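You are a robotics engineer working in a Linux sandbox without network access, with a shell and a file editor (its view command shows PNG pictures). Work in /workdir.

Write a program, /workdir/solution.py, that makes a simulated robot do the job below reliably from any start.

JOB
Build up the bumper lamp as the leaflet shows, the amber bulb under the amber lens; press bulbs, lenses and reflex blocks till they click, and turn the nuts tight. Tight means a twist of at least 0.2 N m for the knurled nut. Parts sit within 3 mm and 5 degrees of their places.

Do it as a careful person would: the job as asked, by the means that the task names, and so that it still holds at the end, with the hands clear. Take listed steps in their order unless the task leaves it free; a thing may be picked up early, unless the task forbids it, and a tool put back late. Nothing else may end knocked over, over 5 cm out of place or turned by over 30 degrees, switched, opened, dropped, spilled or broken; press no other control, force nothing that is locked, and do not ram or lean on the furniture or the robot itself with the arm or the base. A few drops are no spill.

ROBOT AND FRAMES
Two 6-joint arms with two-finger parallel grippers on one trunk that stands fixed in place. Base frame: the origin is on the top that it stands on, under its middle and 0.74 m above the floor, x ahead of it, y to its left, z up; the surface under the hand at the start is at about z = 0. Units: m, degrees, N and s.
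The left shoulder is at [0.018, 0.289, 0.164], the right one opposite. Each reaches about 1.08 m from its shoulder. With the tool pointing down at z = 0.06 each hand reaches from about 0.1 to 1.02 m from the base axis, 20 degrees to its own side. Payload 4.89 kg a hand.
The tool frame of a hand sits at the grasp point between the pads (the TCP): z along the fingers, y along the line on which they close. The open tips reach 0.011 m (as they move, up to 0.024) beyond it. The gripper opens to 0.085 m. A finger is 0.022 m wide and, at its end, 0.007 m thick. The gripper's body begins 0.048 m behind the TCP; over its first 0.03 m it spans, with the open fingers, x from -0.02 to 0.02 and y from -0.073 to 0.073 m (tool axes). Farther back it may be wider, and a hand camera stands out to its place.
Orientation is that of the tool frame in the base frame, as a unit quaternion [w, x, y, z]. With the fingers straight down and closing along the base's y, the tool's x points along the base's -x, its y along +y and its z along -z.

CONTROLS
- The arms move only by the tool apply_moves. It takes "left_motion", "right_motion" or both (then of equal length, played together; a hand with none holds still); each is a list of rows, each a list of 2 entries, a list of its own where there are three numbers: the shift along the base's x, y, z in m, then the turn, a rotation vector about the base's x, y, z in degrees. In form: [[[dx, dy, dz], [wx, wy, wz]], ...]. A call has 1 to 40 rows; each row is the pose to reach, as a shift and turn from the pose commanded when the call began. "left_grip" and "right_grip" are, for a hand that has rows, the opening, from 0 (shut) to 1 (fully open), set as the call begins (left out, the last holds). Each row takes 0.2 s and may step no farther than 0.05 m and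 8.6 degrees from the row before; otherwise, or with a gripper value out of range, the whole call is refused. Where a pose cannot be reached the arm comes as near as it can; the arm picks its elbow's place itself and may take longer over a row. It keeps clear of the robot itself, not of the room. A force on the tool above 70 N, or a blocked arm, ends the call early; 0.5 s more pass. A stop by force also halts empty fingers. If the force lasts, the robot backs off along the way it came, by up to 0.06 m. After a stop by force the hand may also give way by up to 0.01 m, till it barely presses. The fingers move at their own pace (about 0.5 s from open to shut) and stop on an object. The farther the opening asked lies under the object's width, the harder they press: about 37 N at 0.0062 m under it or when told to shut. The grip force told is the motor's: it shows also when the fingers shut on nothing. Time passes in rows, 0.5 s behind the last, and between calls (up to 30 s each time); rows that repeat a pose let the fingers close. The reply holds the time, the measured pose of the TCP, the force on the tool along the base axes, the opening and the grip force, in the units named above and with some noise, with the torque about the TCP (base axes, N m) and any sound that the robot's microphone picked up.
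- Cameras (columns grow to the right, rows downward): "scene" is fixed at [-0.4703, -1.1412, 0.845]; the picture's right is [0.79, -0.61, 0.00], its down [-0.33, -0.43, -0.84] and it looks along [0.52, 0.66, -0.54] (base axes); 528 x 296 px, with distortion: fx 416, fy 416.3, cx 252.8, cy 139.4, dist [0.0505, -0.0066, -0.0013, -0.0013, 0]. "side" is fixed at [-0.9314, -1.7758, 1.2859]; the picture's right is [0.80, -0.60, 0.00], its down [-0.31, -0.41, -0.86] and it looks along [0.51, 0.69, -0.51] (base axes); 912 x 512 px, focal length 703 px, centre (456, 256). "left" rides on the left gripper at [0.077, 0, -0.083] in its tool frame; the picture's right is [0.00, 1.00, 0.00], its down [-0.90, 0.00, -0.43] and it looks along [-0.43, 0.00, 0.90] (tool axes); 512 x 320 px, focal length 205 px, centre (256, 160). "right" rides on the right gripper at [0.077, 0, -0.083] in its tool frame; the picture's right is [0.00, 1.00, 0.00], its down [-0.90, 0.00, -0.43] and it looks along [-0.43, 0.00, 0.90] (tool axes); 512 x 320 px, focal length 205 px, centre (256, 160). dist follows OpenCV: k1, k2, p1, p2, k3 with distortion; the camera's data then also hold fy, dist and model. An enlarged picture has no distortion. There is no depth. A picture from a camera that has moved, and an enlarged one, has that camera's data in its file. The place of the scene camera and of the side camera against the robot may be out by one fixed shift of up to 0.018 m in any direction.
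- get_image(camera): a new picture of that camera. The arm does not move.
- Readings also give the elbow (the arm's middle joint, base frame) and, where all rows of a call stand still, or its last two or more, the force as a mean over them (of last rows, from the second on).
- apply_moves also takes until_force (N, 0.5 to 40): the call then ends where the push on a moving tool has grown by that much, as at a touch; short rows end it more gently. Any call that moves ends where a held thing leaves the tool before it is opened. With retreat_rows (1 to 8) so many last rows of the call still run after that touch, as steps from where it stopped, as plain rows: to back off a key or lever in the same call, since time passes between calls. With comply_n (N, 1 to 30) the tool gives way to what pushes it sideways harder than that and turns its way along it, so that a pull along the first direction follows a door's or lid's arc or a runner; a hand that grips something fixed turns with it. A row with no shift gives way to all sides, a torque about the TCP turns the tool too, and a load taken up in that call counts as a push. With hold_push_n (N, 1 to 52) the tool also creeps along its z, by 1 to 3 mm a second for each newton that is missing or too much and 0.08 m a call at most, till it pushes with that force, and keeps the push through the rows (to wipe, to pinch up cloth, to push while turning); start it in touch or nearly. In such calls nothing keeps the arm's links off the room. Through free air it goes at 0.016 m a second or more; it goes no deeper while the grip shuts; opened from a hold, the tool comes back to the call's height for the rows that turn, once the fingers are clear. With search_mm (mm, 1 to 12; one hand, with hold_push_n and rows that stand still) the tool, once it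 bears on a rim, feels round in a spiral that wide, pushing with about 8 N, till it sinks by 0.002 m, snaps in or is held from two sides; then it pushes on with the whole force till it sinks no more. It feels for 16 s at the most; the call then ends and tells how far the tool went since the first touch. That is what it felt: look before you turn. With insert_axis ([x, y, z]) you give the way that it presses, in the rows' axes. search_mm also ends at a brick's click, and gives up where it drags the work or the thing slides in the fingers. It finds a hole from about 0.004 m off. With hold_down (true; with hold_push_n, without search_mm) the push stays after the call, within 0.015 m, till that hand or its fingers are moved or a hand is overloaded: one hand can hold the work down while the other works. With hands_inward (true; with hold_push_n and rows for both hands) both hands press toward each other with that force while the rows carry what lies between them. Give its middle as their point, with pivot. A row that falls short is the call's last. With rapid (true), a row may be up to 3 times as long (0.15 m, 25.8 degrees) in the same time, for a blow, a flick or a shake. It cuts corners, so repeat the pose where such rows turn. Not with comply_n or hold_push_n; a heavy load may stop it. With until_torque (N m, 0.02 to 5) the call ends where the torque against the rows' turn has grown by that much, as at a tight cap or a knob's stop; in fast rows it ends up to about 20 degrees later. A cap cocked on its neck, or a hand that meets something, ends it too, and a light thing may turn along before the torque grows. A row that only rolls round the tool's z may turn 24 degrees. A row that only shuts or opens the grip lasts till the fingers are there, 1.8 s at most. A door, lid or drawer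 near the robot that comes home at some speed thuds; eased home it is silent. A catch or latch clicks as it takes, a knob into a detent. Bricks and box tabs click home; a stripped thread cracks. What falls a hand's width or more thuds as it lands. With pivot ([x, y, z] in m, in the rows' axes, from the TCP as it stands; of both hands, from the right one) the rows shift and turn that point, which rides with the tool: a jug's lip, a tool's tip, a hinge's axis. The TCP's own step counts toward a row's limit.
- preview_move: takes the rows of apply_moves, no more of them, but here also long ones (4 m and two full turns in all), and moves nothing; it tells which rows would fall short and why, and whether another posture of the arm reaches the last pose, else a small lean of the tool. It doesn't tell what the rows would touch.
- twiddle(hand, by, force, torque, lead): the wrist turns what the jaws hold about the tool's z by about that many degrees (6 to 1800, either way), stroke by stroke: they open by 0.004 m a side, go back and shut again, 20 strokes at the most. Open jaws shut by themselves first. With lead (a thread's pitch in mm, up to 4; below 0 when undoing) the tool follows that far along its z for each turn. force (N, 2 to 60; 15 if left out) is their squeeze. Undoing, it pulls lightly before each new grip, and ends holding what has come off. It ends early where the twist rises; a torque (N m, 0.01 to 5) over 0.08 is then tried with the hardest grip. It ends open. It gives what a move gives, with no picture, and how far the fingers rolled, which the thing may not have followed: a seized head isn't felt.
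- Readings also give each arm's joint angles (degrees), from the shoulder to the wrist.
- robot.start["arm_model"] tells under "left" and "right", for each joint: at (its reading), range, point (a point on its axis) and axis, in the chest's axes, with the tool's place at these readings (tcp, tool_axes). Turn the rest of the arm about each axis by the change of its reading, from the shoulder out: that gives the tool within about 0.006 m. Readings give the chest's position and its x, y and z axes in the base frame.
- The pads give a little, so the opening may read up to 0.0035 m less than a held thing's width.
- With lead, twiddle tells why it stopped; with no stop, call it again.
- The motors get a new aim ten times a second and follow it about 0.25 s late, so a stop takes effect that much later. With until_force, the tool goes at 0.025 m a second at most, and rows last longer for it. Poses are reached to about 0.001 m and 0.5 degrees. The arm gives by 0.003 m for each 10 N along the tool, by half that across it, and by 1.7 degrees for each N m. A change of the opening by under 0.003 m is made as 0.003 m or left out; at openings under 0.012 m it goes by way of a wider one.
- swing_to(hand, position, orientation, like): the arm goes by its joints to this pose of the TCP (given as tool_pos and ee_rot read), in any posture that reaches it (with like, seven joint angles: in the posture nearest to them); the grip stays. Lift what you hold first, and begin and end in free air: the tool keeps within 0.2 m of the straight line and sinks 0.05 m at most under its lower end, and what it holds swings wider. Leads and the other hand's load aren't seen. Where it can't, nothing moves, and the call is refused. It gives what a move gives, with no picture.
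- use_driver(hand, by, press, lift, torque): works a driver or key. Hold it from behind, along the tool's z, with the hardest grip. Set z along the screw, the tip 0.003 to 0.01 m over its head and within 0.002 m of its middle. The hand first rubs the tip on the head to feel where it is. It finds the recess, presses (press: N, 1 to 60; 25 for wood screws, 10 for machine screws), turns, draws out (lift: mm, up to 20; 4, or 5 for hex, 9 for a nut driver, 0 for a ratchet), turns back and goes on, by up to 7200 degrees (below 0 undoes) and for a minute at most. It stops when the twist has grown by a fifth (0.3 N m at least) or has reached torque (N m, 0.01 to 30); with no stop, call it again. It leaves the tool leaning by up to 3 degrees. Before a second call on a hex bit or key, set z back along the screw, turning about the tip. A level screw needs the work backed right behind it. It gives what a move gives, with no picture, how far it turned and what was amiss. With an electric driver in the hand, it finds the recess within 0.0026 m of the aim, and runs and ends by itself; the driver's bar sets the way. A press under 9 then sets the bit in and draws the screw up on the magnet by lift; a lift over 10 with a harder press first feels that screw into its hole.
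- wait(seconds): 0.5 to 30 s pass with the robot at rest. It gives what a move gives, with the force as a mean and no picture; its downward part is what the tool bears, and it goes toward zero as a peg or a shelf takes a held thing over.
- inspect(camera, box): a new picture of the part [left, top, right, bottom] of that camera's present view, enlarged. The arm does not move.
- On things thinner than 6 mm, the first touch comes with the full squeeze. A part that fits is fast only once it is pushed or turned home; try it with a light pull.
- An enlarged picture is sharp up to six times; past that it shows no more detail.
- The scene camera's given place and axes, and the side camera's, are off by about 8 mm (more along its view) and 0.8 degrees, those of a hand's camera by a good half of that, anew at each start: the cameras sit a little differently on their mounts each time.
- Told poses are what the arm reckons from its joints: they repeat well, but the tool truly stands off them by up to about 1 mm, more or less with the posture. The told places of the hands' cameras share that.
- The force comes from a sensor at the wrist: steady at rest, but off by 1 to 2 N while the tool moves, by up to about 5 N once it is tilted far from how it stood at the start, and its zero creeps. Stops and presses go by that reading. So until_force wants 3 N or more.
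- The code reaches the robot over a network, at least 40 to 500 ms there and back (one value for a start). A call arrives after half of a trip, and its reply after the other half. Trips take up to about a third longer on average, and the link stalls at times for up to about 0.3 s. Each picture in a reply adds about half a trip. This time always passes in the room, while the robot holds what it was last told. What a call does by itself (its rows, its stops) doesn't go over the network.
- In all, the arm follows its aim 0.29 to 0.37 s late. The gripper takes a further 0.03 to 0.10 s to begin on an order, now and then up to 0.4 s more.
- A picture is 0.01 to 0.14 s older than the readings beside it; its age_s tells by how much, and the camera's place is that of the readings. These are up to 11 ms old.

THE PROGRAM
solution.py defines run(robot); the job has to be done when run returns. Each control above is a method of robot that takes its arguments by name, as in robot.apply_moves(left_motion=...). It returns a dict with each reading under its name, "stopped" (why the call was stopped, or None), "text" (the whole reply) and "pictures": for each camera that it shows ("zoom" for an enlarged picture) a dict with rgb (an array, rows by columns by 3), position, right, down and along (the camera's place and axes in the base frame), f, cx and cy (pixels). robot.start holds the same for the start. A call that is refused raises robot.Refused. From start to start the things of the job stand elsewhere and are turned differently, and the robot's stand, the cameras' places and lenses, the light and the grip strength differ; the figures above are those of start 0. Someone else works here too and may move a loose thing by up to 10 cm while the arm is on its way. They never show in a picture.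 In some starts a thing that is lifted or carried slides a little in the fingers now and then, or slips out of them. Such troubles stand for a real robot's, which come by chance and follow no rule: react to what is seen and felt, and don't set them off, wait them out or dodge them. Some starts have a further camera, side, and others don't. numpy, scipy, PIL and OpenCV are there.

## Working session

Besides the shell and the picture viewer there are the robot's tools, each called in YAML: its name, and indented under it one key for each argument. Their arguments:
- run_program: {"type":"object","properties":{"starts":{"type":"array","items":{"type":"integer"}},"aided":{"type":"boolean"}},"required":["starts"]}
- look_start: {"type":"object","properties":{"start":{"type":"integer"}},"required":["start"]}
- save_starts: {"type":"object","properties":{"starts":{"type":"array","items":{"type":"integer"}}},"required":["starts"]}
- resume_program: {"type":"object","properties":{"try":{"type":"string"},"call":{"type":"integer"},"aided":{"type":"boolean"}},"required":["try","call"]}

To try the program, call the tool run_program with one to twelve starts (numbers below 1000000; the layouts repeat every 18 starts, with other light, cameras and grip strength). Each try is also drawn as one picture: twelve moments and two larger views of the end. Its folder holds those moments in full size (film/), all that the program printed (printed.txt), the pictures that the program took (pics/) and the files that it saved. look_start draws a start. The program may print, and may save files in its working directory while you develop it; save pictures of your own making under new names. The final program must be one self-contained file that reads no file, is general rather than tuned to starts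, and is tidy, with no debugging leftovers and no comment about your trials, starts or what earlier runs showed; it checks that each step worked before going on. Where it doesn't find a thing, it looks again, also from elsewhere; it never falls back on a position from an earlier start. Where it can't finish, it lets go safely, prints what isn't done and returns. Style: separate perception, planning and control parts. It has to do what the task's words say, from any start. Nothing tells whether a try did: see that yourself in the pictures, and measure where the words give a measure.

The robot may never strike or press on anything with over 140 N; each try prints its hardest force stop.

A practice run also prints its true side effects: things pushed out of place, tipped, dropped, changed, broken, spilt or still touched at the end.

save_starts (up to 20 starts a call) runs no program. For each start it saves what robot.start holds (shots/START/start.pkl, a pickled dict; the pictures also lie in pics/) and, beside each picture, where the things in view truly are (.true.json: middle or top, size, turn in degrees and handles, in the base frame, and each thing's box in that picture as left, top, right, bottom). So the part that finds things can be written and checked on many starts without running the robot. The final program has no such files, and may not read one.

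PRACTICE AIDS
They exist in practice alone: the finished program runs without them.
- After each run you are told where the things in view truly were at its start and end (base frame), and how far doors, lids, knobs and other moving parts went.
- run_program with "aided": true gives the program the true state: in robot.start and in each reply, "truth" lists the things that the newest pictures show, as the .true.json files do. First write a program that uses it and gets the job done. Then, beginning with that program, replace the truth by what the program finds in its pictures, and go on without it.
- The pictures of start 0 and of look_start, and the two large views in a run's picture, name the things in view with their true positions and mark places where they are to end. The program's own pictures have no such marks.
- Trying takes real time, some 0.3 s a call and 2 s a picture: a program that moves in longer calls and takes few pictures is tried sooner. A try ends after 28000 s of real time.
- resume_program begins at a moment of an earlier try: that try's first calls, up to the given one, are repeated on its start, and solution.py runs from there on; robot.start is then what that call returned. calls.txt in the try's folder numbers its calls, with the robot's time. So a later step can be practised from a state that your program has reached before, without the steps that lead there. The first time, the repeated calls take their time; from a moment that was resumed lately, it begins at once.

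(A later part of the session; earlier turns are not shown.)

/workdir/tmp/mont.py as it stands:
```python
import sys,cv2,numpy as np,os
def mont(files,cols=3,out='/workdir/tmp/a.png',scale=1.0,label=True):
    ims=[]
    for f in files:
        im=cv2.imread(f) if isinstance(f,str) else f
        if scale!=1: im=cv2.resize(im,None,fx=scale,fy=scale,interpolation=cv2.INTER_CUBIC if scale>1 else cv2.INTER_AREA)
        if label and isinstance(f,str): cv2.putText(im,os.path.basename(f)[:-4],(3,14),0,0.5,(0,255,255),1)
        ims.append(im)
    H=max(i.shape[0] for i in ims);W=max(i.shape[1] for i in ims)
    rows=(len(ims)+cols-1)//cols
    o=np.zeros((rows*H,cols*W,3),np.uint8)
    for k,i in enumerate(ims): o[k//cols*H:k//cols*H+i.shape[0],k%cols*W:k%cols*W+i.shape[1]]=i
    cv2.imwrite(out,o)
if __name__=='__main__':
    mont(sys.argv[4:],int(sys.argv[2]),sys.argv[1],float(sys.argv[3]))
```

View /workdir/tmp/a.png

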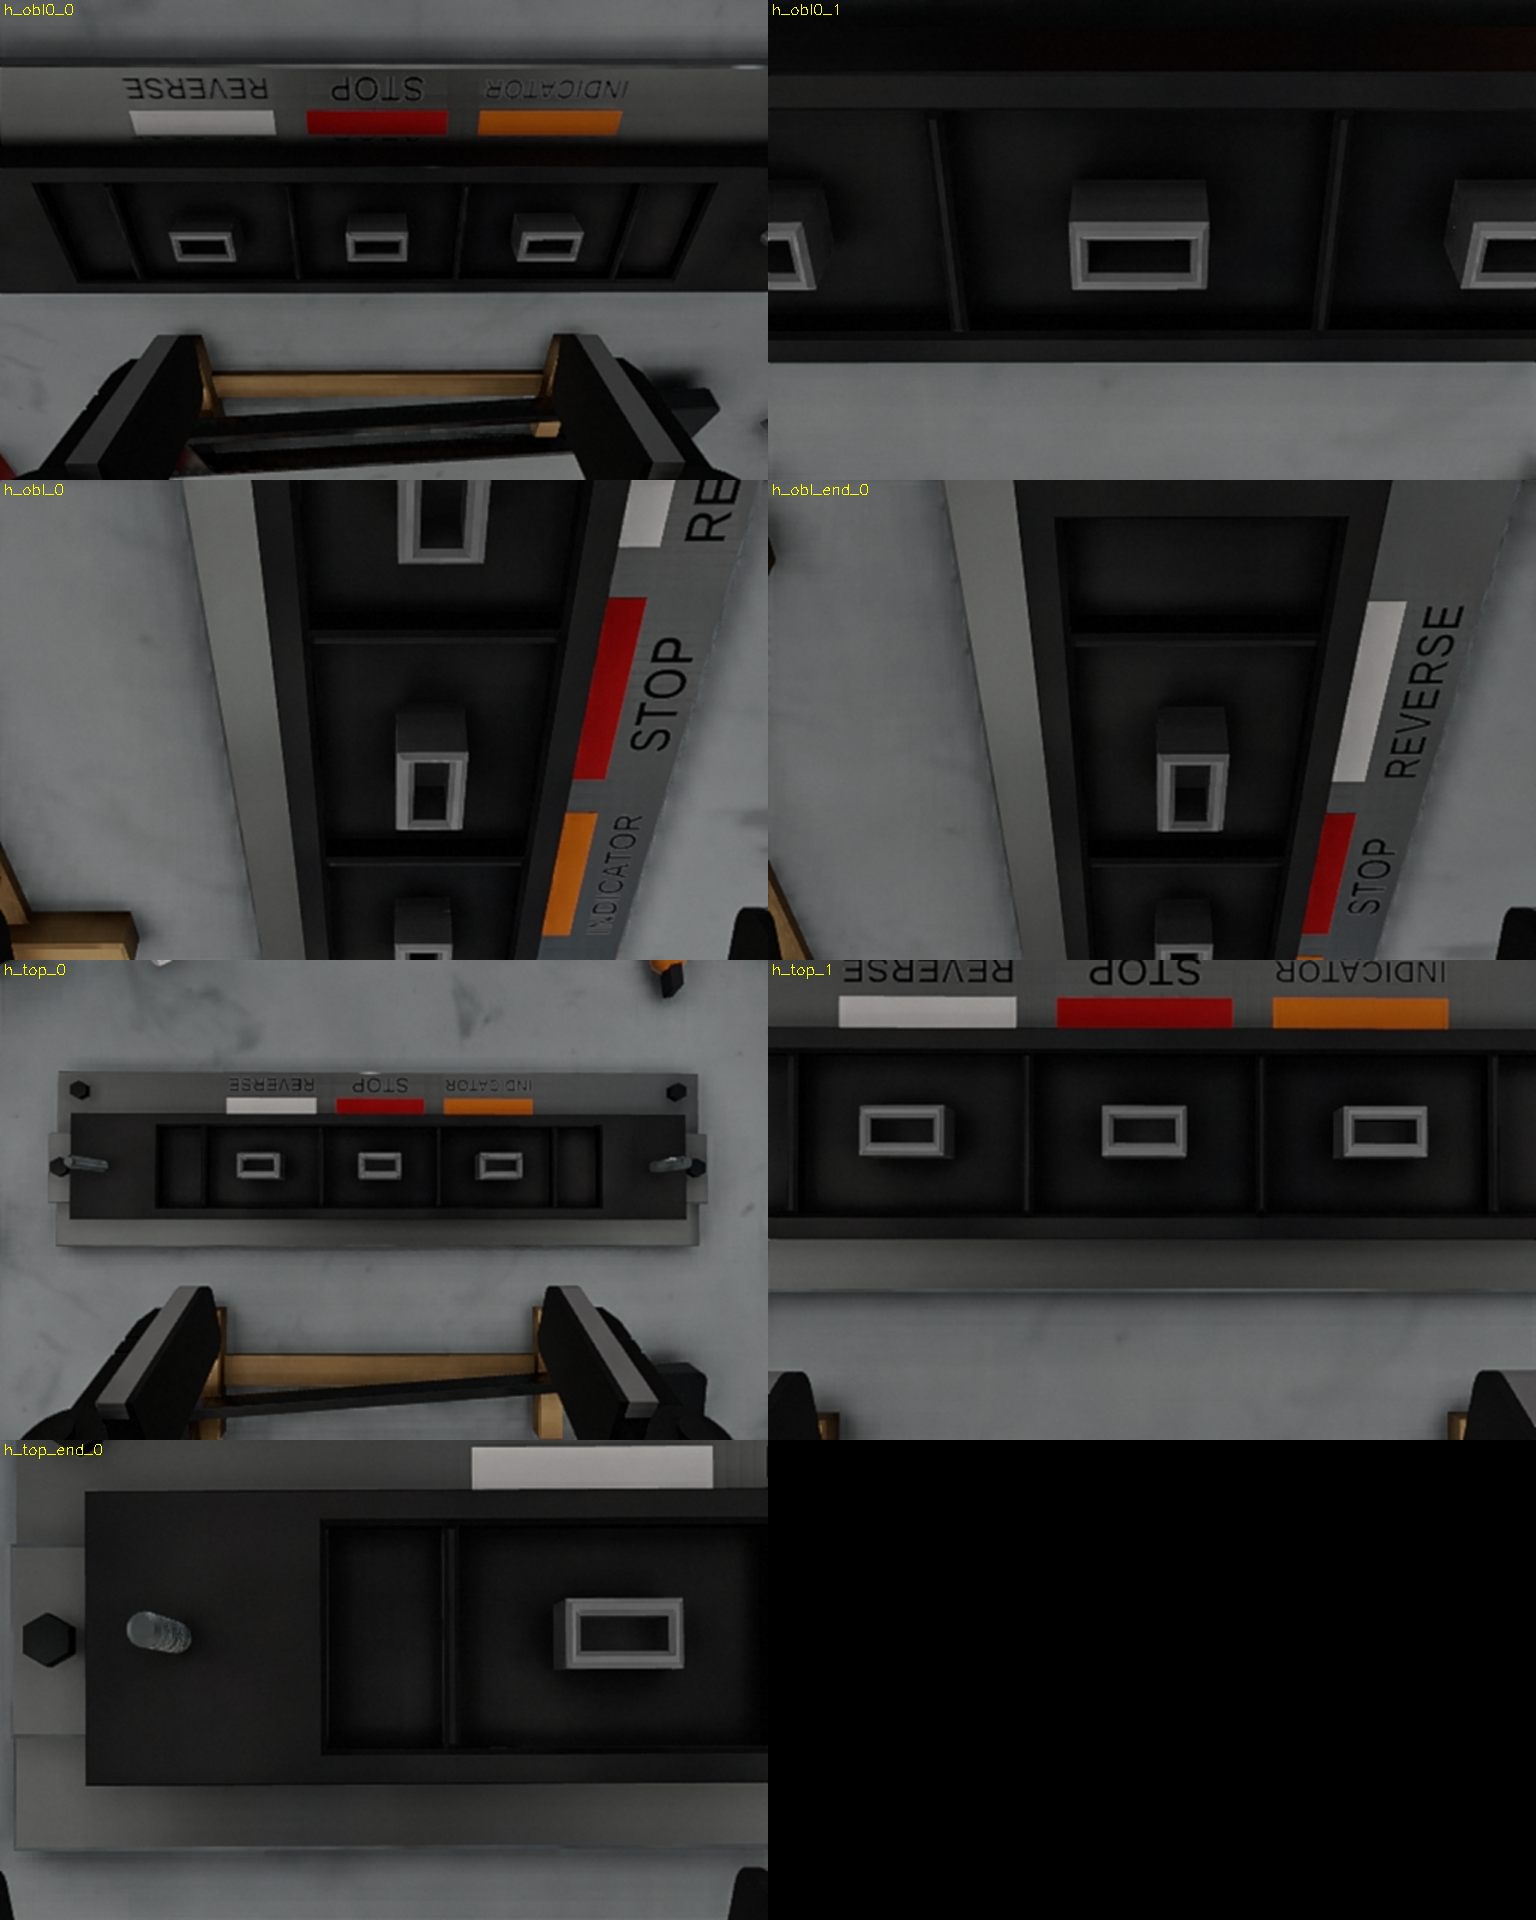

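View /workdir/tmp/b.png

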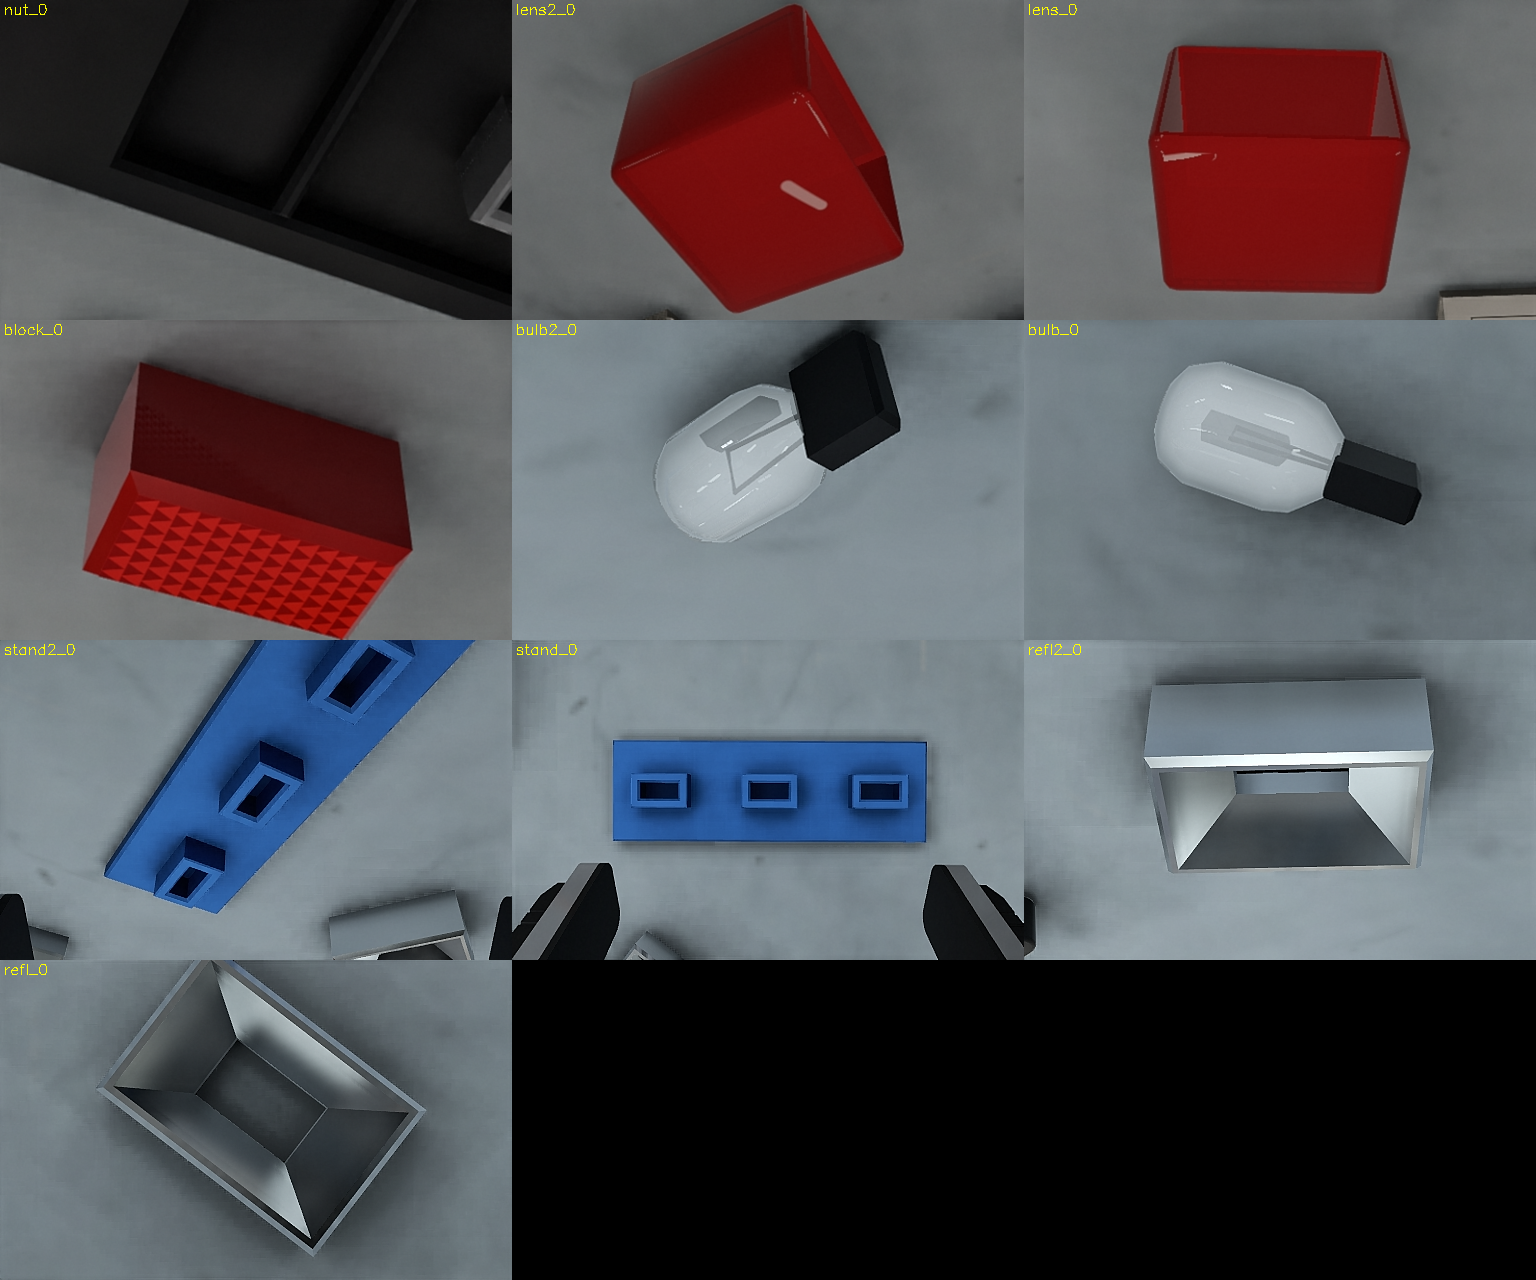

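```bash
cd /workdir; python3 - <<'EOF'
import pickle,numpy as np
from scipy.spatial.transform import Rotation as Rot
np.set_printoptions(precision=4,suppress=True)
for s in range(0,18,2):
    d=pickle.load(open(f'shots/{s}/start.pkl','rb'))
    o=[]
    for h in('left','right'):
        q=d[h+'_ee_rot'];R=Rot.from_quat(q[1:]+q[:1]).as_matrix();p=np.array(d[h+'_tool_pos'])
        c=d['pictures'][h];C=np.c_[c['right'],c['down'],c['along']]
        o+=[R.T@(c['position']-p),(R.T@C)[:,2],c['f'],c['cx'],c['cy'],c.get('dist')]
    print(s,*o, d['arm_model']['left']['point'][0])
EOF
cat > solution.py <<'EOF'
import numpy as np, json, cv2, time, pickle
from scipy.spatial.transform import Rotation as Rot
def qR(q): return Rot.from_quat([q[1],q[2],q[3],q[0]])
D=Rot.from_matrix(np.diag([-1,1,-1]))
def E(*a):
    return Rot.from_euler('z',a[0],degrees=True)*Rot.from_euler('y',a[1],degrees=True)*D
class B:
    def __init__(s,robot): s.r=robot; s.cur=robot.start; s.n=0
    def go(s,h,pos,R,**k):
        cur=s.cur
        p0=np.array(cur[h+'_tool_pos']); R0=qR(cur[h+'_ee_rot'])
        d=np.array(pos)-p0; w=(R*R0.inv()).as_rotvec(degrees=True)
        n=int(max(np.linalg.norm(d)/0.045,np.linalg.norm(w)/8,1))+1
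        rows=[[list(d*(i+1)/n),list(w*(i+1)/n)] for i in range(n)]
        t=time.time()
        s.cur=s.r.apply_moves(**{h+'_motion':rows},**k)
        print(h,np.round(pos,4),s.cur[h+'_tool_pos'],np.round((R*qR(s.cur[h+'_ee_rot']).inv()).as_rotvec(degrees=True),2),s.cur['stopped'],s.cur[h+'_joint angles'],n,'%.1f'%(time.time()-t))
    def aim(s,h,target,dist,yaw,pitch):
        R=E(yaw,25.5-pitch)
        al=R.apply([-0.43,0,0.903]); cam=np.array(target)-dist*al
        s.go(h,cam-R.apply([0.077,0,-0.083]),R)
    def shot(s,h,z,name):
        a=256/z
        t=time.time()
        r=s.r.inspect(camera=h,box=[int(256-a),int(160-a*.625),int(256+a),int(160+a*.625)]) if z>1 else s.r.get_image(camera=h)
        p=r['pictures']['zoom' if z>1 else h]
        print(name,list(r.keys())[:30] if s.n<3 else '','%.1f'%(time.time()-t)); s.n+=1
        cv2.imwrite(f'{name}.png',p['rgb'][:,:,::-1]); pickle.dump((p,{k:v for k,v in s.cur.items() if k!='pictures'}),open(name+'.pkl','wb'))
def run(robot):
    b=B(robot)
    b.go('left',[0.45,0.1,0.30],E(0,0))
    b.go('right',[0.45,-0.35,0.30],E(0,0))
    b.aim('right',[0.43,0.1,0.39],0.4,90,90)
    b.shot('right',1,'g0'); b.shot('right',2.5,'g1')
    b.go('left',[0.45,0.1,0.30],E(-90,0))
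    b.shot('right',2.5,'g2')
    b.go('left',[0.45,0.1,0.30],E(90,0),left_grip=0.25)
    b.shot('right',2.5,'g3')
    b.go('left',[0.45,0.1,0.30],E(90,0),left_grip=0.0)
    b.shot('right',2.5,'g4')
    b.go('left',[0.45,0.45,0.30],E(0,0))
    b.aim('right',[0.0,0.0,0.1],0.45,130,70)
    b.shot('right',1,'p0')
    b.aim('right',[0.0,0.0,0.1],0.45,170,60)
    b.shot('right',1,'p1')
    b.go('right',[0.4,-0.2,0.25],E(90,0))
    b.go('right',[0.4,-0.2,0.25],E(0,0))
    for i in range(3): b.go('right',[0.3,-0.1,0.15],E(0,0))
    for i in range(3): b.go('right',[0.3,-0.1005,0.15],E(0,0))
    for i in range(3): b.go('right',[0.301,-0.1,0.15],E(1,0))
    for rows in ([[[0,0,-0.1],[0,0,0]],[[-0.12,-0.3,-0.1],[0,0,0]],[[0,0,0],[0,0,0]]], [[[-0.3,0.1,0],[0,0,0]]], [[[0.1,0.5,0.15],[0,0,0]]],[[[0,0,0],[0,0,170]],[[0,0,0],[0,0,300]]],[[[0.1,0,0],[0,0,0]]]):
        r=robot.preview_move(right_motion=rows); print({k:v for k,v in r.items()})
EOF
```

```text
0 [ 0.0775  0.0004 -0.0839] [-0.4298 -0.0019  0.9029] 205.4 256.0 160.0 None [ 0.0761  0.0003 -0.0836] [-0.4298 -0.0013  0.903 ] 205.4 256.0 160.0 None [0.06, 0.42, 0.0]
2 [ 0.0772  0.001  -0.0836] [-0.4287  0.0006  0.9034] 205.4 256.0 160.0 None [ 0.0765 -0.0005 -0.0839] [-0.4278  0.0012  0.9039] 205.4 256.0 160.0 None [0.06, 0.42, 0.0]
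4 [ 0.0767  0.001  -0.0835] [-0.4304 -0.0012  0.9027] 205.4 256.0 160.0 None [ 0.0767 -0.0006 -0.0836] [-0.4312 -0.0004  0.9022] 205.4 256.0 160.0 None [0.06, 0.42, 0.0]
6 [ 0.0778  0.0002 -0.0836] [-0.431   0.001   0.9023] 205.4 256.0 160.0 None [ 0.0764  0.0003 -0.0837] [-0.4309  0.0005  0.9024] 205.4 256.0 160.0 None [0.06, 0.42, 0.0]
8 [ 0.0778  0.0004 -0.0837] [-0.4289 -0.0004  0.9034] 205.4 256.0 160.0 None [ 0.0764  0.     -0.0837] [-0.4291  0.      0.9033] 205.4 256.0 160.0 None [0.06, 0.42, 0.0]
10 [ 0.0773  0.0009 -0.0838] [-0.4317 -0.0002  0.902 ] 205.4 256.0 160.0 None [ 0.0764 -0.0003 -0.0839] [-0.4318  0.0002  0.902 ] 205.4 256.0 160.0 None [0.06, 0.42, 0.0]
12 [ 0.0763 -0.0009 -0.0836] [-0.4294  0.      0.9031] 205.4 256.0 160.0 None [ 0.0772  0.0003 -0.0835] [-0.4284  0.      0.9035] 205.4 256.0 160.0 None [0.06, 0.42, 0.0]
14 [ 0.0774  0.0005 -0.0837] [-0.4303 -0.0006  0.9026] 205.4 256.0 160.0 None [ 0.0766 -0.0003 -0.0835] [-0.4311 -0.0003  0.9022] 205.4 256.0 160.0 None [0.06, 0.42, 0.0]
16 [ 0.0768  0.0008 -0.0834] [-0.4318 -0.0001  0.902 ] 205.4 256.0 160.0 None [ 0.0768 -0.0004 -0.0835] [-0.4314  0.0007  0.9022] 205.4 256.0 160.0 None [0.06, 0.42, 0.0]
```

run_program:
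  starts: [0]

```text
start 0: the program ran to its end; ended at 48 s after 32 calls; force stops 0; side effects: none; picture: runs/005_start0/film.png
truly, at the start (base frame, m): chrome reflector middle [0.157, 0.263, 0.01], turned -166.0 degrees; chrome reflector middle [0.413, 0.12, 0.01], turned 53.0 degrees; lamp bezel middle [0.401, -0.132, 0.015], turned 93.0 degrees; amber bulb middle [0.123, 0.023, 0.01], turned -84.0 degrees; clear bulb middle [0.092, -0.191, 0.01], turned 85.0 degrees; clear bulb middle [0.397, 0.294, 0.01], turned -18.0 degrees; amber lamp lens middle [0.261, -0.672, 0.022], turned 151.0 degrees; red lamp lens middle [0.451, -0.424, 0.022], turned 88.0 degrees; white lamp lens middle [0.089, -0.272, 0.022], turned -62.0 degrees; red reflex block middle [0.493, -0.612, 0.013], turned 158.0 degrees; red reflex block middle [0.062, -0.575, 0.013], turned -34.0 degrees; knurled nut middle [0.29, -0.399, 0.008], turned 87.0 degrees; knurled nut middle [0.262, -0.556, 0.008], turned 104.0 degrees; parts box middle [0.645, -0.67, 0.05], turned -86.0 degrees; leaflet middle [0.607, -0.153, 0.133], turned -87.0 degrees; spray can middle [0.665, 0.41, 0.1], turned -96.0 degrees
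truly, at the end (base frame, m): chrome reflector middle [0.157, 0.263, 0.01], turned -166.0 degrees; chrome reflector middle [0.413, 0.12, 0.01], turned 53.0 degrees; lamp bezel middle [0.401, -0.132, 0.015], turned 93.0 degrees; amber bulb middle [0.123, 0.023, 0.01], turned -84.0 degrees; clear bulb middle [0.092, -0.191, 0.01], turned 85.0 degrees; clear bulb middle [0.397, 0.294, 0.01], turned -18.0 degrees; amber lamp lens middle [0.261, -0.672, 0.022], turned 151.0 degrees; red lamp lens middle [0.451, -0.424, 0.022], turned 88.0 degrees; white lamp lens middle [0.089, -0.272, 0.022], turned -62.0 degrees; red reflex block middle [0.493, -0.612, 0.013], turned 158.0 degrees; red reflex block middle [0.062, -0.575, 0.013], turned -34.0 degrees; knurled nut middle [0.29, -0.399, 0.008], turned 87.0 degrees; knurled nut middle [0.262, -0.556, 0.008], turned 104.0 degrees; bezel rest middle [0.37, -0.15, 0.006], turned -90.0 degrees; bulb stand middle [0.315, 0.17, 0.008], turned -90.0 degrees; leaflet middle [0.607, -0.153, 0.133], turned -87.0 degrees
23  0.    0.  ] None [33.4, -8.9, 0.0, 128.2, 119.4, 89.8, 33.3] 2 0.7
right [ 0.3    -0.1005  0.15  ] [0.3002, -0.1006, 0.1501] [-0.23  0.    0.  ] None [33.4, -8.9, 0.0, 128.2, 119.4, 89.8, 33.3] 2 0.6
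right [ 0.3    -0.1005  0.15  ] [0.2993, -0.0999, 0.1501] [0.34 0.   0.  ] None [33.8, -8.6, 0.0, 127.9, 119.0, 90.4, 33.8] 2 0.8
right [ 0.301 -0.1    0.15 ] [0.3012, -0.1003, 0.1501] [0.11 0.23 0.08] None [33.5, -8.7, 0.0, 128.0, 119.5, 90.2, 32.7] 2 0.6
right [ 0.301 -0.1    0.15 ] [0.3008, -0.0997, 0.1502] [-0.23 -0.23  0.08] None [33.4, -8.7, 0.0, 128.0, 119.2, 89.7, 32.5] 2 0.6
right [ 0.301 -0.1    0.15 ] [0.3015, -0.1004, 0.1492] [0.11 0.23 0.08] None [33.6, -8.6, 0.0, 128.1, 119.6, 90.2, 32.7] 2 0.6
{'stopped': None, 'text': "right hand would fall short: row 2, 3 (row 2: the arm would meet the robot's body; short by 0.142 m and 0.0 degrees; another posture of the arm reaches the last pose)", 'right hand would fall short': "row 2, 3 (row 2: the arm would meet the robot's body; short by 0.142 m and 0.0 degrees; another posture of the arm reaches the last pose)", 'pictures': {}}
{'stopped': None, 'text': "right hand would fall short: row 1 (row 1: the arm would meet the robot's body; short by 0.078 m and 0.0 degrees; no clear posture reaches the last pose from here; it does with the tool turned by [-22.0, 21.0, 0.0] degrees about the base axes)", 'right hand would fall short': "row 1 (row 1: the arm would meet the robot's body; short by 0.078 m and 0.0 degrees; no clear posture reaches the last pose from here; it does with the tool turned by [-22.0, 21.0, 0.0] degrees about the base axes)", 'pictures': {}}
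{'stopped': None, 'text': 'right hand would fall short: row 1 (row 1: the arm would meet the other arm; short by 0.325 m and 0.0 degrees; no clear posture reaches the last pose from here)', 'right hand would fall short': 'row 1 (row 1: the arm would meet the other arm; short by 0.325 m and 0.0 degrees; no clear posture reaches the last pose from here)', 'pictures': {}}
{'stopped': None, 'text': 'right hand would fall short: row 2 (row 2: joint 6 at its end (1 is at the shoulder); short by 0.002 m and 92.0 degrees; another posture of the arm reaches the last pose)', 'right hand would fall short': 'row 2 (row 2: joint 6 at its end (1 is at the shoulder); short by 0.002 m and 92.0 degrees; another posture of the arm reaches the last pose)', 'pictures': {}}
{'stopped': None, 'text': 'every row is in reach', 'every row is in reach': '', 'pictures': {}}
```

```bash
cd /workdir; cd runs/005_start0; cut -c1-220 printed.txt | head -32;  python3 ../../tmp/mont.py /workdir/tmp/a.png 3 1.2 g?.png p?.png
```

```text
left [0.45 0.1  0.3 ] [0.4498, 0.1006, 0.3004] [ 0.    0.23 -0.11] None [24.0, -0.6, 0.0, 97.5, 97.1, 90.1, 24.0] 3 0.7
right [ 0.45 -0.35  0.3 ] [0.4499, -0.3503, 0.2999] [0.11 0.23 0.  ] None [-9.6, -16.2, 0.0, 110.7, 94.7, 90.1, -9.5] 6 1.0
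right [ 0.43  -0.192  0.424] [0.4303, -0.1918, 0.4244] [0.09 0.01 0.29] None [-19.7, -17.8, 0.0, 105.3, 52.7, 31.7, -129.2] 14 1.7
g0 ['stopped', 'text', 'taken', 'pictures'] 0.7
g1 ['stopped', 'text', '2.50 times; it has an f, cx and cy of its own', 'pictures'] 0.5
left [0.45 0.1  0.3 ] [0.4495, 0.1, 0.2996] [0.16 0.   0.08] None [24.0, -0.4, 0.0, 97.3, 96.9, 89.9, -66.2] 12 1.5
g2 ['stopped', 'text', '2.50 times; it has an f, cx and cy of its own', 'pictures'] 0.4
left [0.45 0.1  0.3 ] [0.4506, 0.0989, 0.3001] [  0.26   0.09 -70.55] None [24.0, -0.4, 0.0, 97.3, 97.1, 90.0, -175.4] 23 2.0
g3  0.5
left [0.45 0.1  0.3 ] [0.4499, 0.0979, 0.3002] [  0.26   0.09 -70.55] None [24.1, -0.4, 0.0, 97.3, 97.1, 90.0, -175.3] 9 1.0
g4  0.5
left [0.45 0.45 0.3 ] [0.4485, 0.0981, 0.3003] [   0.65    0.49 -160.08] None [24.4, -0.5, 0.0, 97.4, 97.3, 90.5, -175.5] 21 0.8
right [ 0.1991 -0.2373  0.249 ] [0.1992, -0.2367, 0.2487] [ 0.09 -0.08 -0.35] None [-19.4, -36.1, 0.0, 129.2, 52.7, 69.4, -157.4] 7 1.3
p0  0.7
right [ 0.2749 -0.0485  0.3005] [0.2738, -0.0484, 0.3004] [ 0.31  0.4  -0.24] None [29.3, -0.6, 0.0, 96.7, 68.3, 69.4, -145.9] 6 1.4
p1  0.8
right [ 0.4  -0.2   0.25] [0.4011, -0.2003, 0.2506] [-0.16  0.32  0.08] None [13.4, -13.8, 0.0, 116.3, 102.8, 89.9, -76.5] 11 1.8
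right [ 0.4  -0.2   0.25] [0.3998, -0.1996, 0.2504] [ 0.11  0.11 -0.11] None [13.8, -13.7, 0.0, 116.2, 102.6, 90.1, 13.7] 12 1.8
right [ 0.3  -0.1   0.15] [0.2996, -0.1003, 0.1495] [0.   0.11 0.  ] None [33.6, -8.8, 0.0, 128.3, 119.5, 90.0, 33.6] 4 0.9
right [ 0.3  -0.1   0.15] [0.3, -0.0997, 0.1496] [-0.23  0.    0.  ] None [33.5, -8.8, 0.0, 128.2, 119.6, 89.8, 33.5] 2 0.8
right [ 0.3  -0.1   0.15] [0.3002, -0.1007, 0.1501] [ 0.23 -0.34  0.  ] None [33.5, -8.7, 0.0, 127.9, 118.8, 90.0, 33.5] 2 0.6
right [ 0.3    -0.1005  0.15  ] [0.3002, -0.1006, 0.1501] [-0.23  0.    0.  ] None [33.4, -8.9, 0.0, 128.2, 119.4, 89.8, 33.3] 2 0.7
right [ 0.3    -0.1005  0.15  ] [0.3002, -0.1006, 0.1501] [-0.23  0.    0.  ] None [33.4, -8.9, 0.0, 128.2, 119.4, 89.8, 33.3] 2 0.6
right [ 0.3    -0.1005  0.15  ] [0.2993, -0.0999, 0.1501] [0.34 0.   0.  ] None [33.8, -8.6, 0.0, 127.9, 119.0, 90.4, 33.8] 2 0.8
right [ 0.301 -0.1    0.15 ] [0.3012, -0.1003, 0.1501] [0.11 0.23 0.08] None [33.5, -8.7, 0.0, 128.0, 119.5, 90.2, 32.7] 2 0.6
right [ 0.301 -0.1    0.15 ] [0.3008, -0.0997, 0.1502] [-0.23 -0.23  0.08] None [33.4, -8.7, 0.0, 128.0, 119.2, 89.7, 32.5] 2 0.6
right [ 0.301 -0.1    0.15 ] [0.3015, -0.1004, 0.1492] [0.11 0.23 0.08] None [33.6, -8.6, 0.0, 128.1, 119.6, 90.2, 32.7] 2 0.6
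{'stopped': None, 'text': "right hand would fall short: row 2, 3 (row 2: the arm would meet the robot's body; short by 0.142 m and 0.0 degrees; another posture of the arm reaches the last pose)", 'right hand would fall s
{'stopped': None, 'text': "right hand would fall short: row 1 (row 1: the arm would meet the robot's body; short by 0.078 m and 0.0 degrees; no clear posture reaches the last pose from here; it does with the tool turned 
{'stopped': None, 'text': 'right hand would fall short: row 1 (row 1: the arm would meet the other arm; short by 0.325 m and 0.0 degrees; no clear posture reaches the last pose from here)', 'right hand would fall short':
{'stopped': None, 'text': 'right hand would fall short: row 2 (row 2: joint 6 at its end (1 is at the shoulder); short by 0.002 m and 92.0 degrees; another posture of the arm reaches the last pose)', 'right hand would fa
{'stopped': None, 'text': 'every row is in reach', 'every row is in reach': '', 'pictures': {}}
```

View /workdir/tmp/a.png

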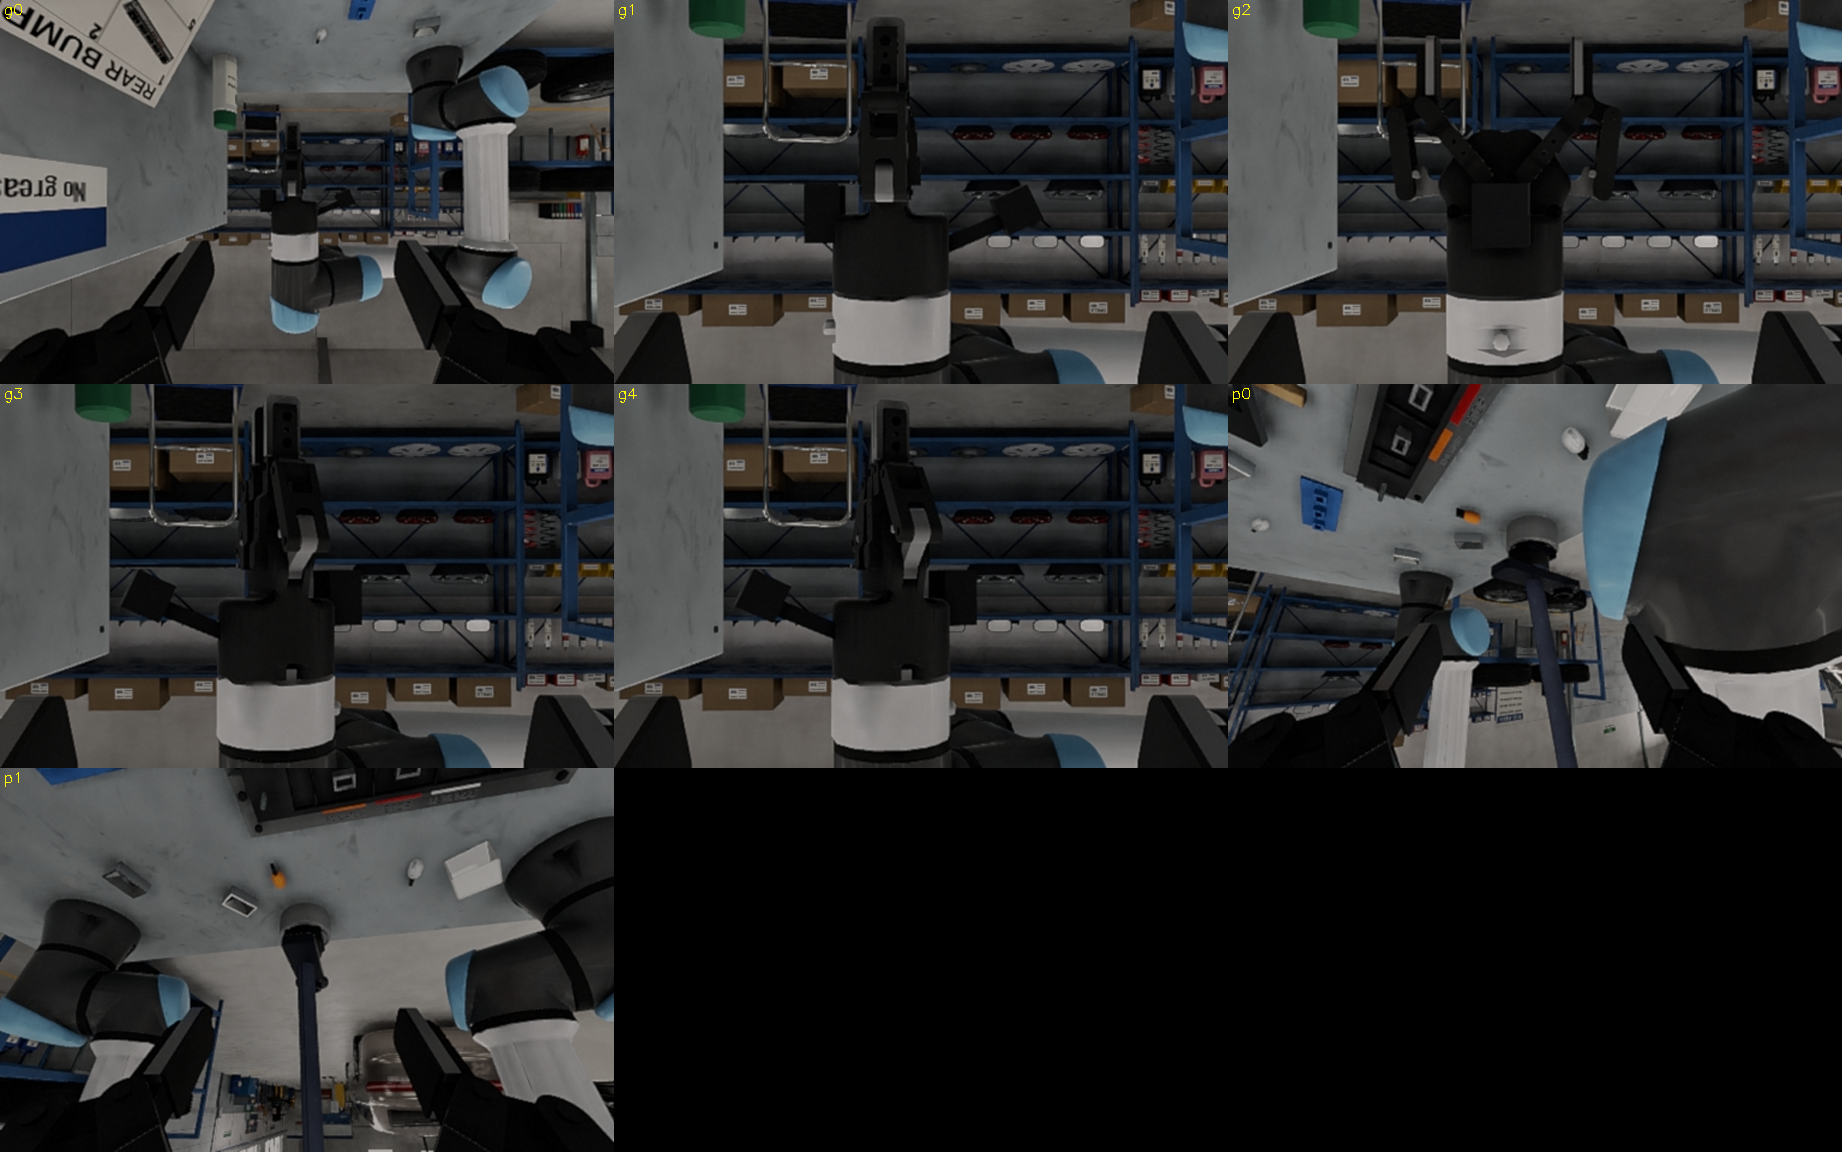

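```bash
cd /workdir; cat > solution.py <<'EOF'
import numpy as np, json, cv2, time, pickle
from scipy.spatial.transform import Rotation as Rot
np.set_printoptions(precision=2,suppress=True,linewidth=200)
def qR(q): return Rot.from_quat([q[1],q[2],q[3],q[0]])
D=Rot.from_matrix(np.diag([-1,1,-1]))
def E(*a):
    return Rot.from_euler('z',a[0],degrees=True)*Rot.from_euler('y',a[1],degrees=True)*D
class B:
    def __init__(s,robot):
        s.r=robot; s.cur=robot.start
        s.cmd={h:(np.array(s.cur[h+'_tool_pos']),qR(s.cur[h+'_ee_rot'])) for h in('left','right')}
    def go(s,h,pos,R,n=None,hold=0,tag='',cam=False,**k):
        p0,R0=s.cmd[h]; pos=np.array(pos)
        d=pos-p0; w=(R*R0.inv()).as_rotvec(degrees=True)
        n=n or int(max(np.linalg.norm(d)/0.045,np.linalg.norm(w)/8,0))+1
        rows=[[list(d*(i+1)/n),list(w*(i+1)/n)] for i in range(n)]; rows+=[rows[-1]]*hold
        s.cur=s.r.apply_moves(**{h+'_motion':rows},**k); s.cmd[h]=(pos,R)
        s.rep(h,tag,cam)
    def rep(s,h,tag,cam=False):
        pos,R=s.cmd[h]; Rm=qR(s.cur[h+'_ee_rot']); p=np.array(s.cur[h+'_tool_pos'])
        o=[tag,(p-pos)*1e3,(Rm*R.inv()).as_rotvec(degrees=True)]
        if cam:
            c=s.r.get_image(camera=h)['pictures'][h];C=np.c_[c['right'],c['down'],c['along']]
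            o+=['cam',Rm.inv().apply(c['position']-p)*1e3,(Rm.inv()*Rot.from_matrix(C)).as_euler('xyz',degrees=True),s.cur[h+'_joint angles']]
        print(*o)
def run(robot):
    b=B(robot); h='right'
    b.go('left',[0.45,0.45,0.30],E(0,0))
    b.go(h,[0.3,-0.15,0.30],E(0,0),cam=True)
    P=np.array([0.3,-0.1,0.15])
    rng=np.random.default_rng(0)
    for hold in (0,4):
      for i in range(4):
        b.go(h,P+rng.uniform(-1,1,3)*0.04,E(rng.uniform(-20,20),0),tag='away')
        b.go(h,P,E(0,0),hold=hold,tag='back%d'%hold)
    b.cur=robot.wait(seconds=3); b.rep(h,'wait')
    for i in range(8):
        b.go(h,P+[0.0003*i,0,0],E(0,0),tag='x%d'%i)
    for i in range(6):
        b.go(h,P+[0,0,-0.005*i],E(0,0),n=3,tag='z%d'%i)
    for i in range(4):
        b.go(h,P,E(0,0),tag='up'); b.go(h,P+[0,0,-0.04],E(0,0),n=10,tag='slow down')
    for y,t in ((0,0),(90,0),(-90,0),(-140,0),(0,30),(0,-30),(-90,-45)):
        b.go(h,[0.3,-0.1,0.25],E(y,t),tag=f'{y} {t}',cam=True)
    for p in ([0.45,-0.4,0.3],[0.45,-0.7,0.3],[0.3,0.1,0.2]):
        b.go(h,p,E(0,0),tag=str(p),cam=True)
EOF
```

```text
(no output)
```

run_program:
  starts: [0]

```text
start 0: the program ran to its end; ended at 114 s after 62 calls; force stops 0; side effects: none; picture: runs/006_start0/film.png
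truly, at the start (base frame, m): chrome reflector middle [0.157, 0.263, 0.01], turned -166.0 degrees; chrome reflector middle [0.413, 0.12, 0.01], turned 53.0 degrees; lamp bezel middle [0.401, -0.132, 0.015], turned 93.0 degrees; amber bulb middle [0.123, 0.023, 0.01], turned -84.0 degrees; clear bulb middle [0.092, -0.191, 0.01], turned 85.0 degrees; clear bulb middle [0.397, 0.294, 0.01], turned -18.0 degrees; amber lamp lens middle [0.261, -0.672, 0.022], turned 151.0 degrees; red lamp lens middle [0.451, -0.424, 0.022], turned 88.0 degrees; white lamp lens middle [0.089, -0.272, 0.022], turned -62.0 degrees; red reflex block middle [0.493, -0.612, 0.013], turned 158.0 degrees; red reflex block middle [0.062, -0.575, 0.013], turned -34.0 degrees; knurled nut middle [0.29, -0.399, 0.008], turned 87.0 degrees; knurled nut middle [0.262, -0.556, 0.008], turned 104.0 degrees; parts box middle [0.645, -0.67, 0.05], turned -86.0 degrees; leaflet middle [0.607, -0.153, 0.133], turned -87.0 degrees; spray can middle [0.665, 0.41, 0.1], turned -96.0 degrees
truly, at the end (base frame, m): chrome reflector middle [0.157, 0.263, 0.01], turned -166.0 degrees; chrome reflector middle [0.413, 0.12, 0.01], turned 53.0 degrees; lamp bezel middle [0.401, -0.132, 0.015], turned 93.0 degrees; amber bulb middle [0.123, 0.023, 0.01], turned -84.0 degrees; clear bulb middle [0.092, -0.191, 0.01], turned 85.0 degrees; clear bulb middle [0.397, 0.294, 0.01], turned -18.0 degrees; amber lamp lens middle [0.261, -0.672, 0.022], turned 151.0 degrees; red lamp lens middle [0.451, -0.424, 0.022], turned 88.0 degrees; white lamp lens middle [0.089, -0.272, 0.022], turned -62.0 degrees; red reflex block middle [0.493, -0.612, 0.013], turned 158.0 degrees; red reflex block middle [0.062, -0.575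, 0.013], turned -34.0 degrees; knurled nut middle [0.29, -0.399, 0.008], turned 87.0 degrees; knurled nut middle [0.262, -0.556, 0.008], turned 104.0 degrees; bulb stand middle [0.315, 0.17, 0.008], turned -90.0 degrees; spray can middle [0.665, 0.41, 0.1], turned -96.0 degrees; bezel rest middle [0.37, -0.15, 0.006], turned -90.0 degrees
] [0.23 0.   0.11]
away [ 0.27  0.31 -0.18] [-0.06  0.34 -0.01]
back4 [ 0.   0.  -0.2] [-0.11  0.34  0.11]
away [0.16 0.26 0.12] [-0.11  0.23  0.09]
back4 [0.5 0.3 0.3] [ 0.    0.23 -0.11]
wait [0.6 0.3 0.3] [ 0.    0.23 -0.11]
x0 [0.6 0.3 0.3] [ 0.    0.23 -0.11]
x1 [0.3 0.3 0.3] [ 0.    0.23 -0.11]
x2 [0.  0.3 0.3] [ 0.    0.23 -0.11]
x3 [-0.3  0.3  0.3] [ 0.    0.23 -0.11]
x4 [ 0.  -0.3  0.2] [ 0.    0.23 -0.11]
x5 [0.6 0.3 0.3] [ 0.    0.23 -0.11]
x6 [0.3 0.3 0.3] [ 0.    0.23 -0.11]
x7 [0.  0.3 0.3] [ 0.    0.23 -0.11]
z0 [0.5 0.2 0.2] [ 0.    0.23 -0.11]
z1 [0.8 0.5 0.6] [ 0.    0.23 -0.11]
z2 [ 0.5  0.2 -0.1] [ 0.    0.23 -0.11]
z3 [0.6 0.4 0.2] [ 0.    0.23 -0.11]
z4 [0.8 0.5 0. ] [ 0.    0.23 -0.11]
z5 [0.9 0.4 0. ] [ 0.    0.23 -0.11]
up [ 0.1 -0.4  0.3] [ 0.    0.23 -0.11]
slow down [0.6 0.1 0. ] [ 0.    0.23 -0.11]
up [ 0.3  0.  -0.1] [ 0.    0.11 -0.11]
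slow down [ 0.4  0.3 -0.1] [ 0.    0.23 -0.11]
up [0.1 0.  0. ] [ 0.    0.11 -0.11]
slow down [ 0.6 -0.2  0.5] [ 0.    0.23 -0.11]
up [ 0.1 -0.2  0.1] [ 0.    0.11 -0.11]
slow down [ 0.5  0.1 -0.2] [ 0.    0.23 -0.11]
0 0 [ 0.2 -0.2  0.1] [ 0.    0.11 -0.11] cam [ 76.47   0.05 -83.55] [-25.41  -0.08  90.02] [33.5, -14.4, 0.0, 116.7, 102.2, 89.9, 33.6]
90 0 [ 0.4 -0.2 -0.3] [-0.16  0.    0.  ] cam [ 76.64  -0.3  -83.58] [-25.4    0.01  90.08] [33.6, -14.3, 0.0, 116.7, 102.2, 90.2, -56.3]
-90 0 [ 0.4 -0.2 -0.3] [ 0.24  0.08 -0.  ] cam [ 76.95   0.38 -83.37] [-25.51  -0.05  90.02] [33.3, -14.5, 0.0, 116.9, 102.4, 89.7, 123.4]
-140 0 [ 0.5 -0.2  0. ] [ 0.03  0.25 -0.12] cam [ 77.22  -0.04 -83.54] [-25.56   0.08  89.93] [33.4, -14.3, 0.0, 116.6, 102.1, 89.9, 173.5]
0 30 [0.2 0.5 0.1] [ 0.11  0.02 -0.03] cam [ 76.87  -0.1  -83.67] [-25.51  -0.04  89.92] [25.4, -1.1, 0.0, 103.3, 74.7, 77.5, 22.3]
0 -30 [ 0.4 -0.2  0.3] [ 0.11 -0.02  0.03] cam [ 76.48  -0.18 -83.11] [-25.51   0.    90.06] [46.3, -20.0, 0.0, 131.1, 132.9, 111.1, 42.3]
-90 -45 [-0.1  0.6  0.3] [-0.15 -0.22  0.09] cam [ 76.29   0.1  -83.36] [-25.48  -0.08  89.94] [49.9, 9.7, 0.0, 95.2, 67.5, 117.3, 149.3]
[0.45, -0.4, 0.3] [0.1 0.  0. ] [ 0.11 -0.23  0.  ] cam [ 76.37   0.17 -83.71] [-25.41  -0.17  90.09] [-17.2, -17.1, 0.0, 111.2, 94.3, 89.9, -17.2]
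[0.45, -0.7, 0.3] [-0.2 -0.2  0. ] [0.11 0.11 0.  ] cam [ 76.07   0.67 -83.85] [-25.47  -0.2   90.1 ] [-51.9, -3.7, 0.0, 100.4, 96.5, 90.0, -51.8]
[0.3, 0.1, 0.2] [-0.3  0.3 -0.3] [-0.11  0.11  0.  ] cam [ 76.17  -0.07 -83.65] [-25.47   0.04  90.09] [51.7, 12.3, 0.0, 98.2, 110.3, 90.0, 51.8]
```

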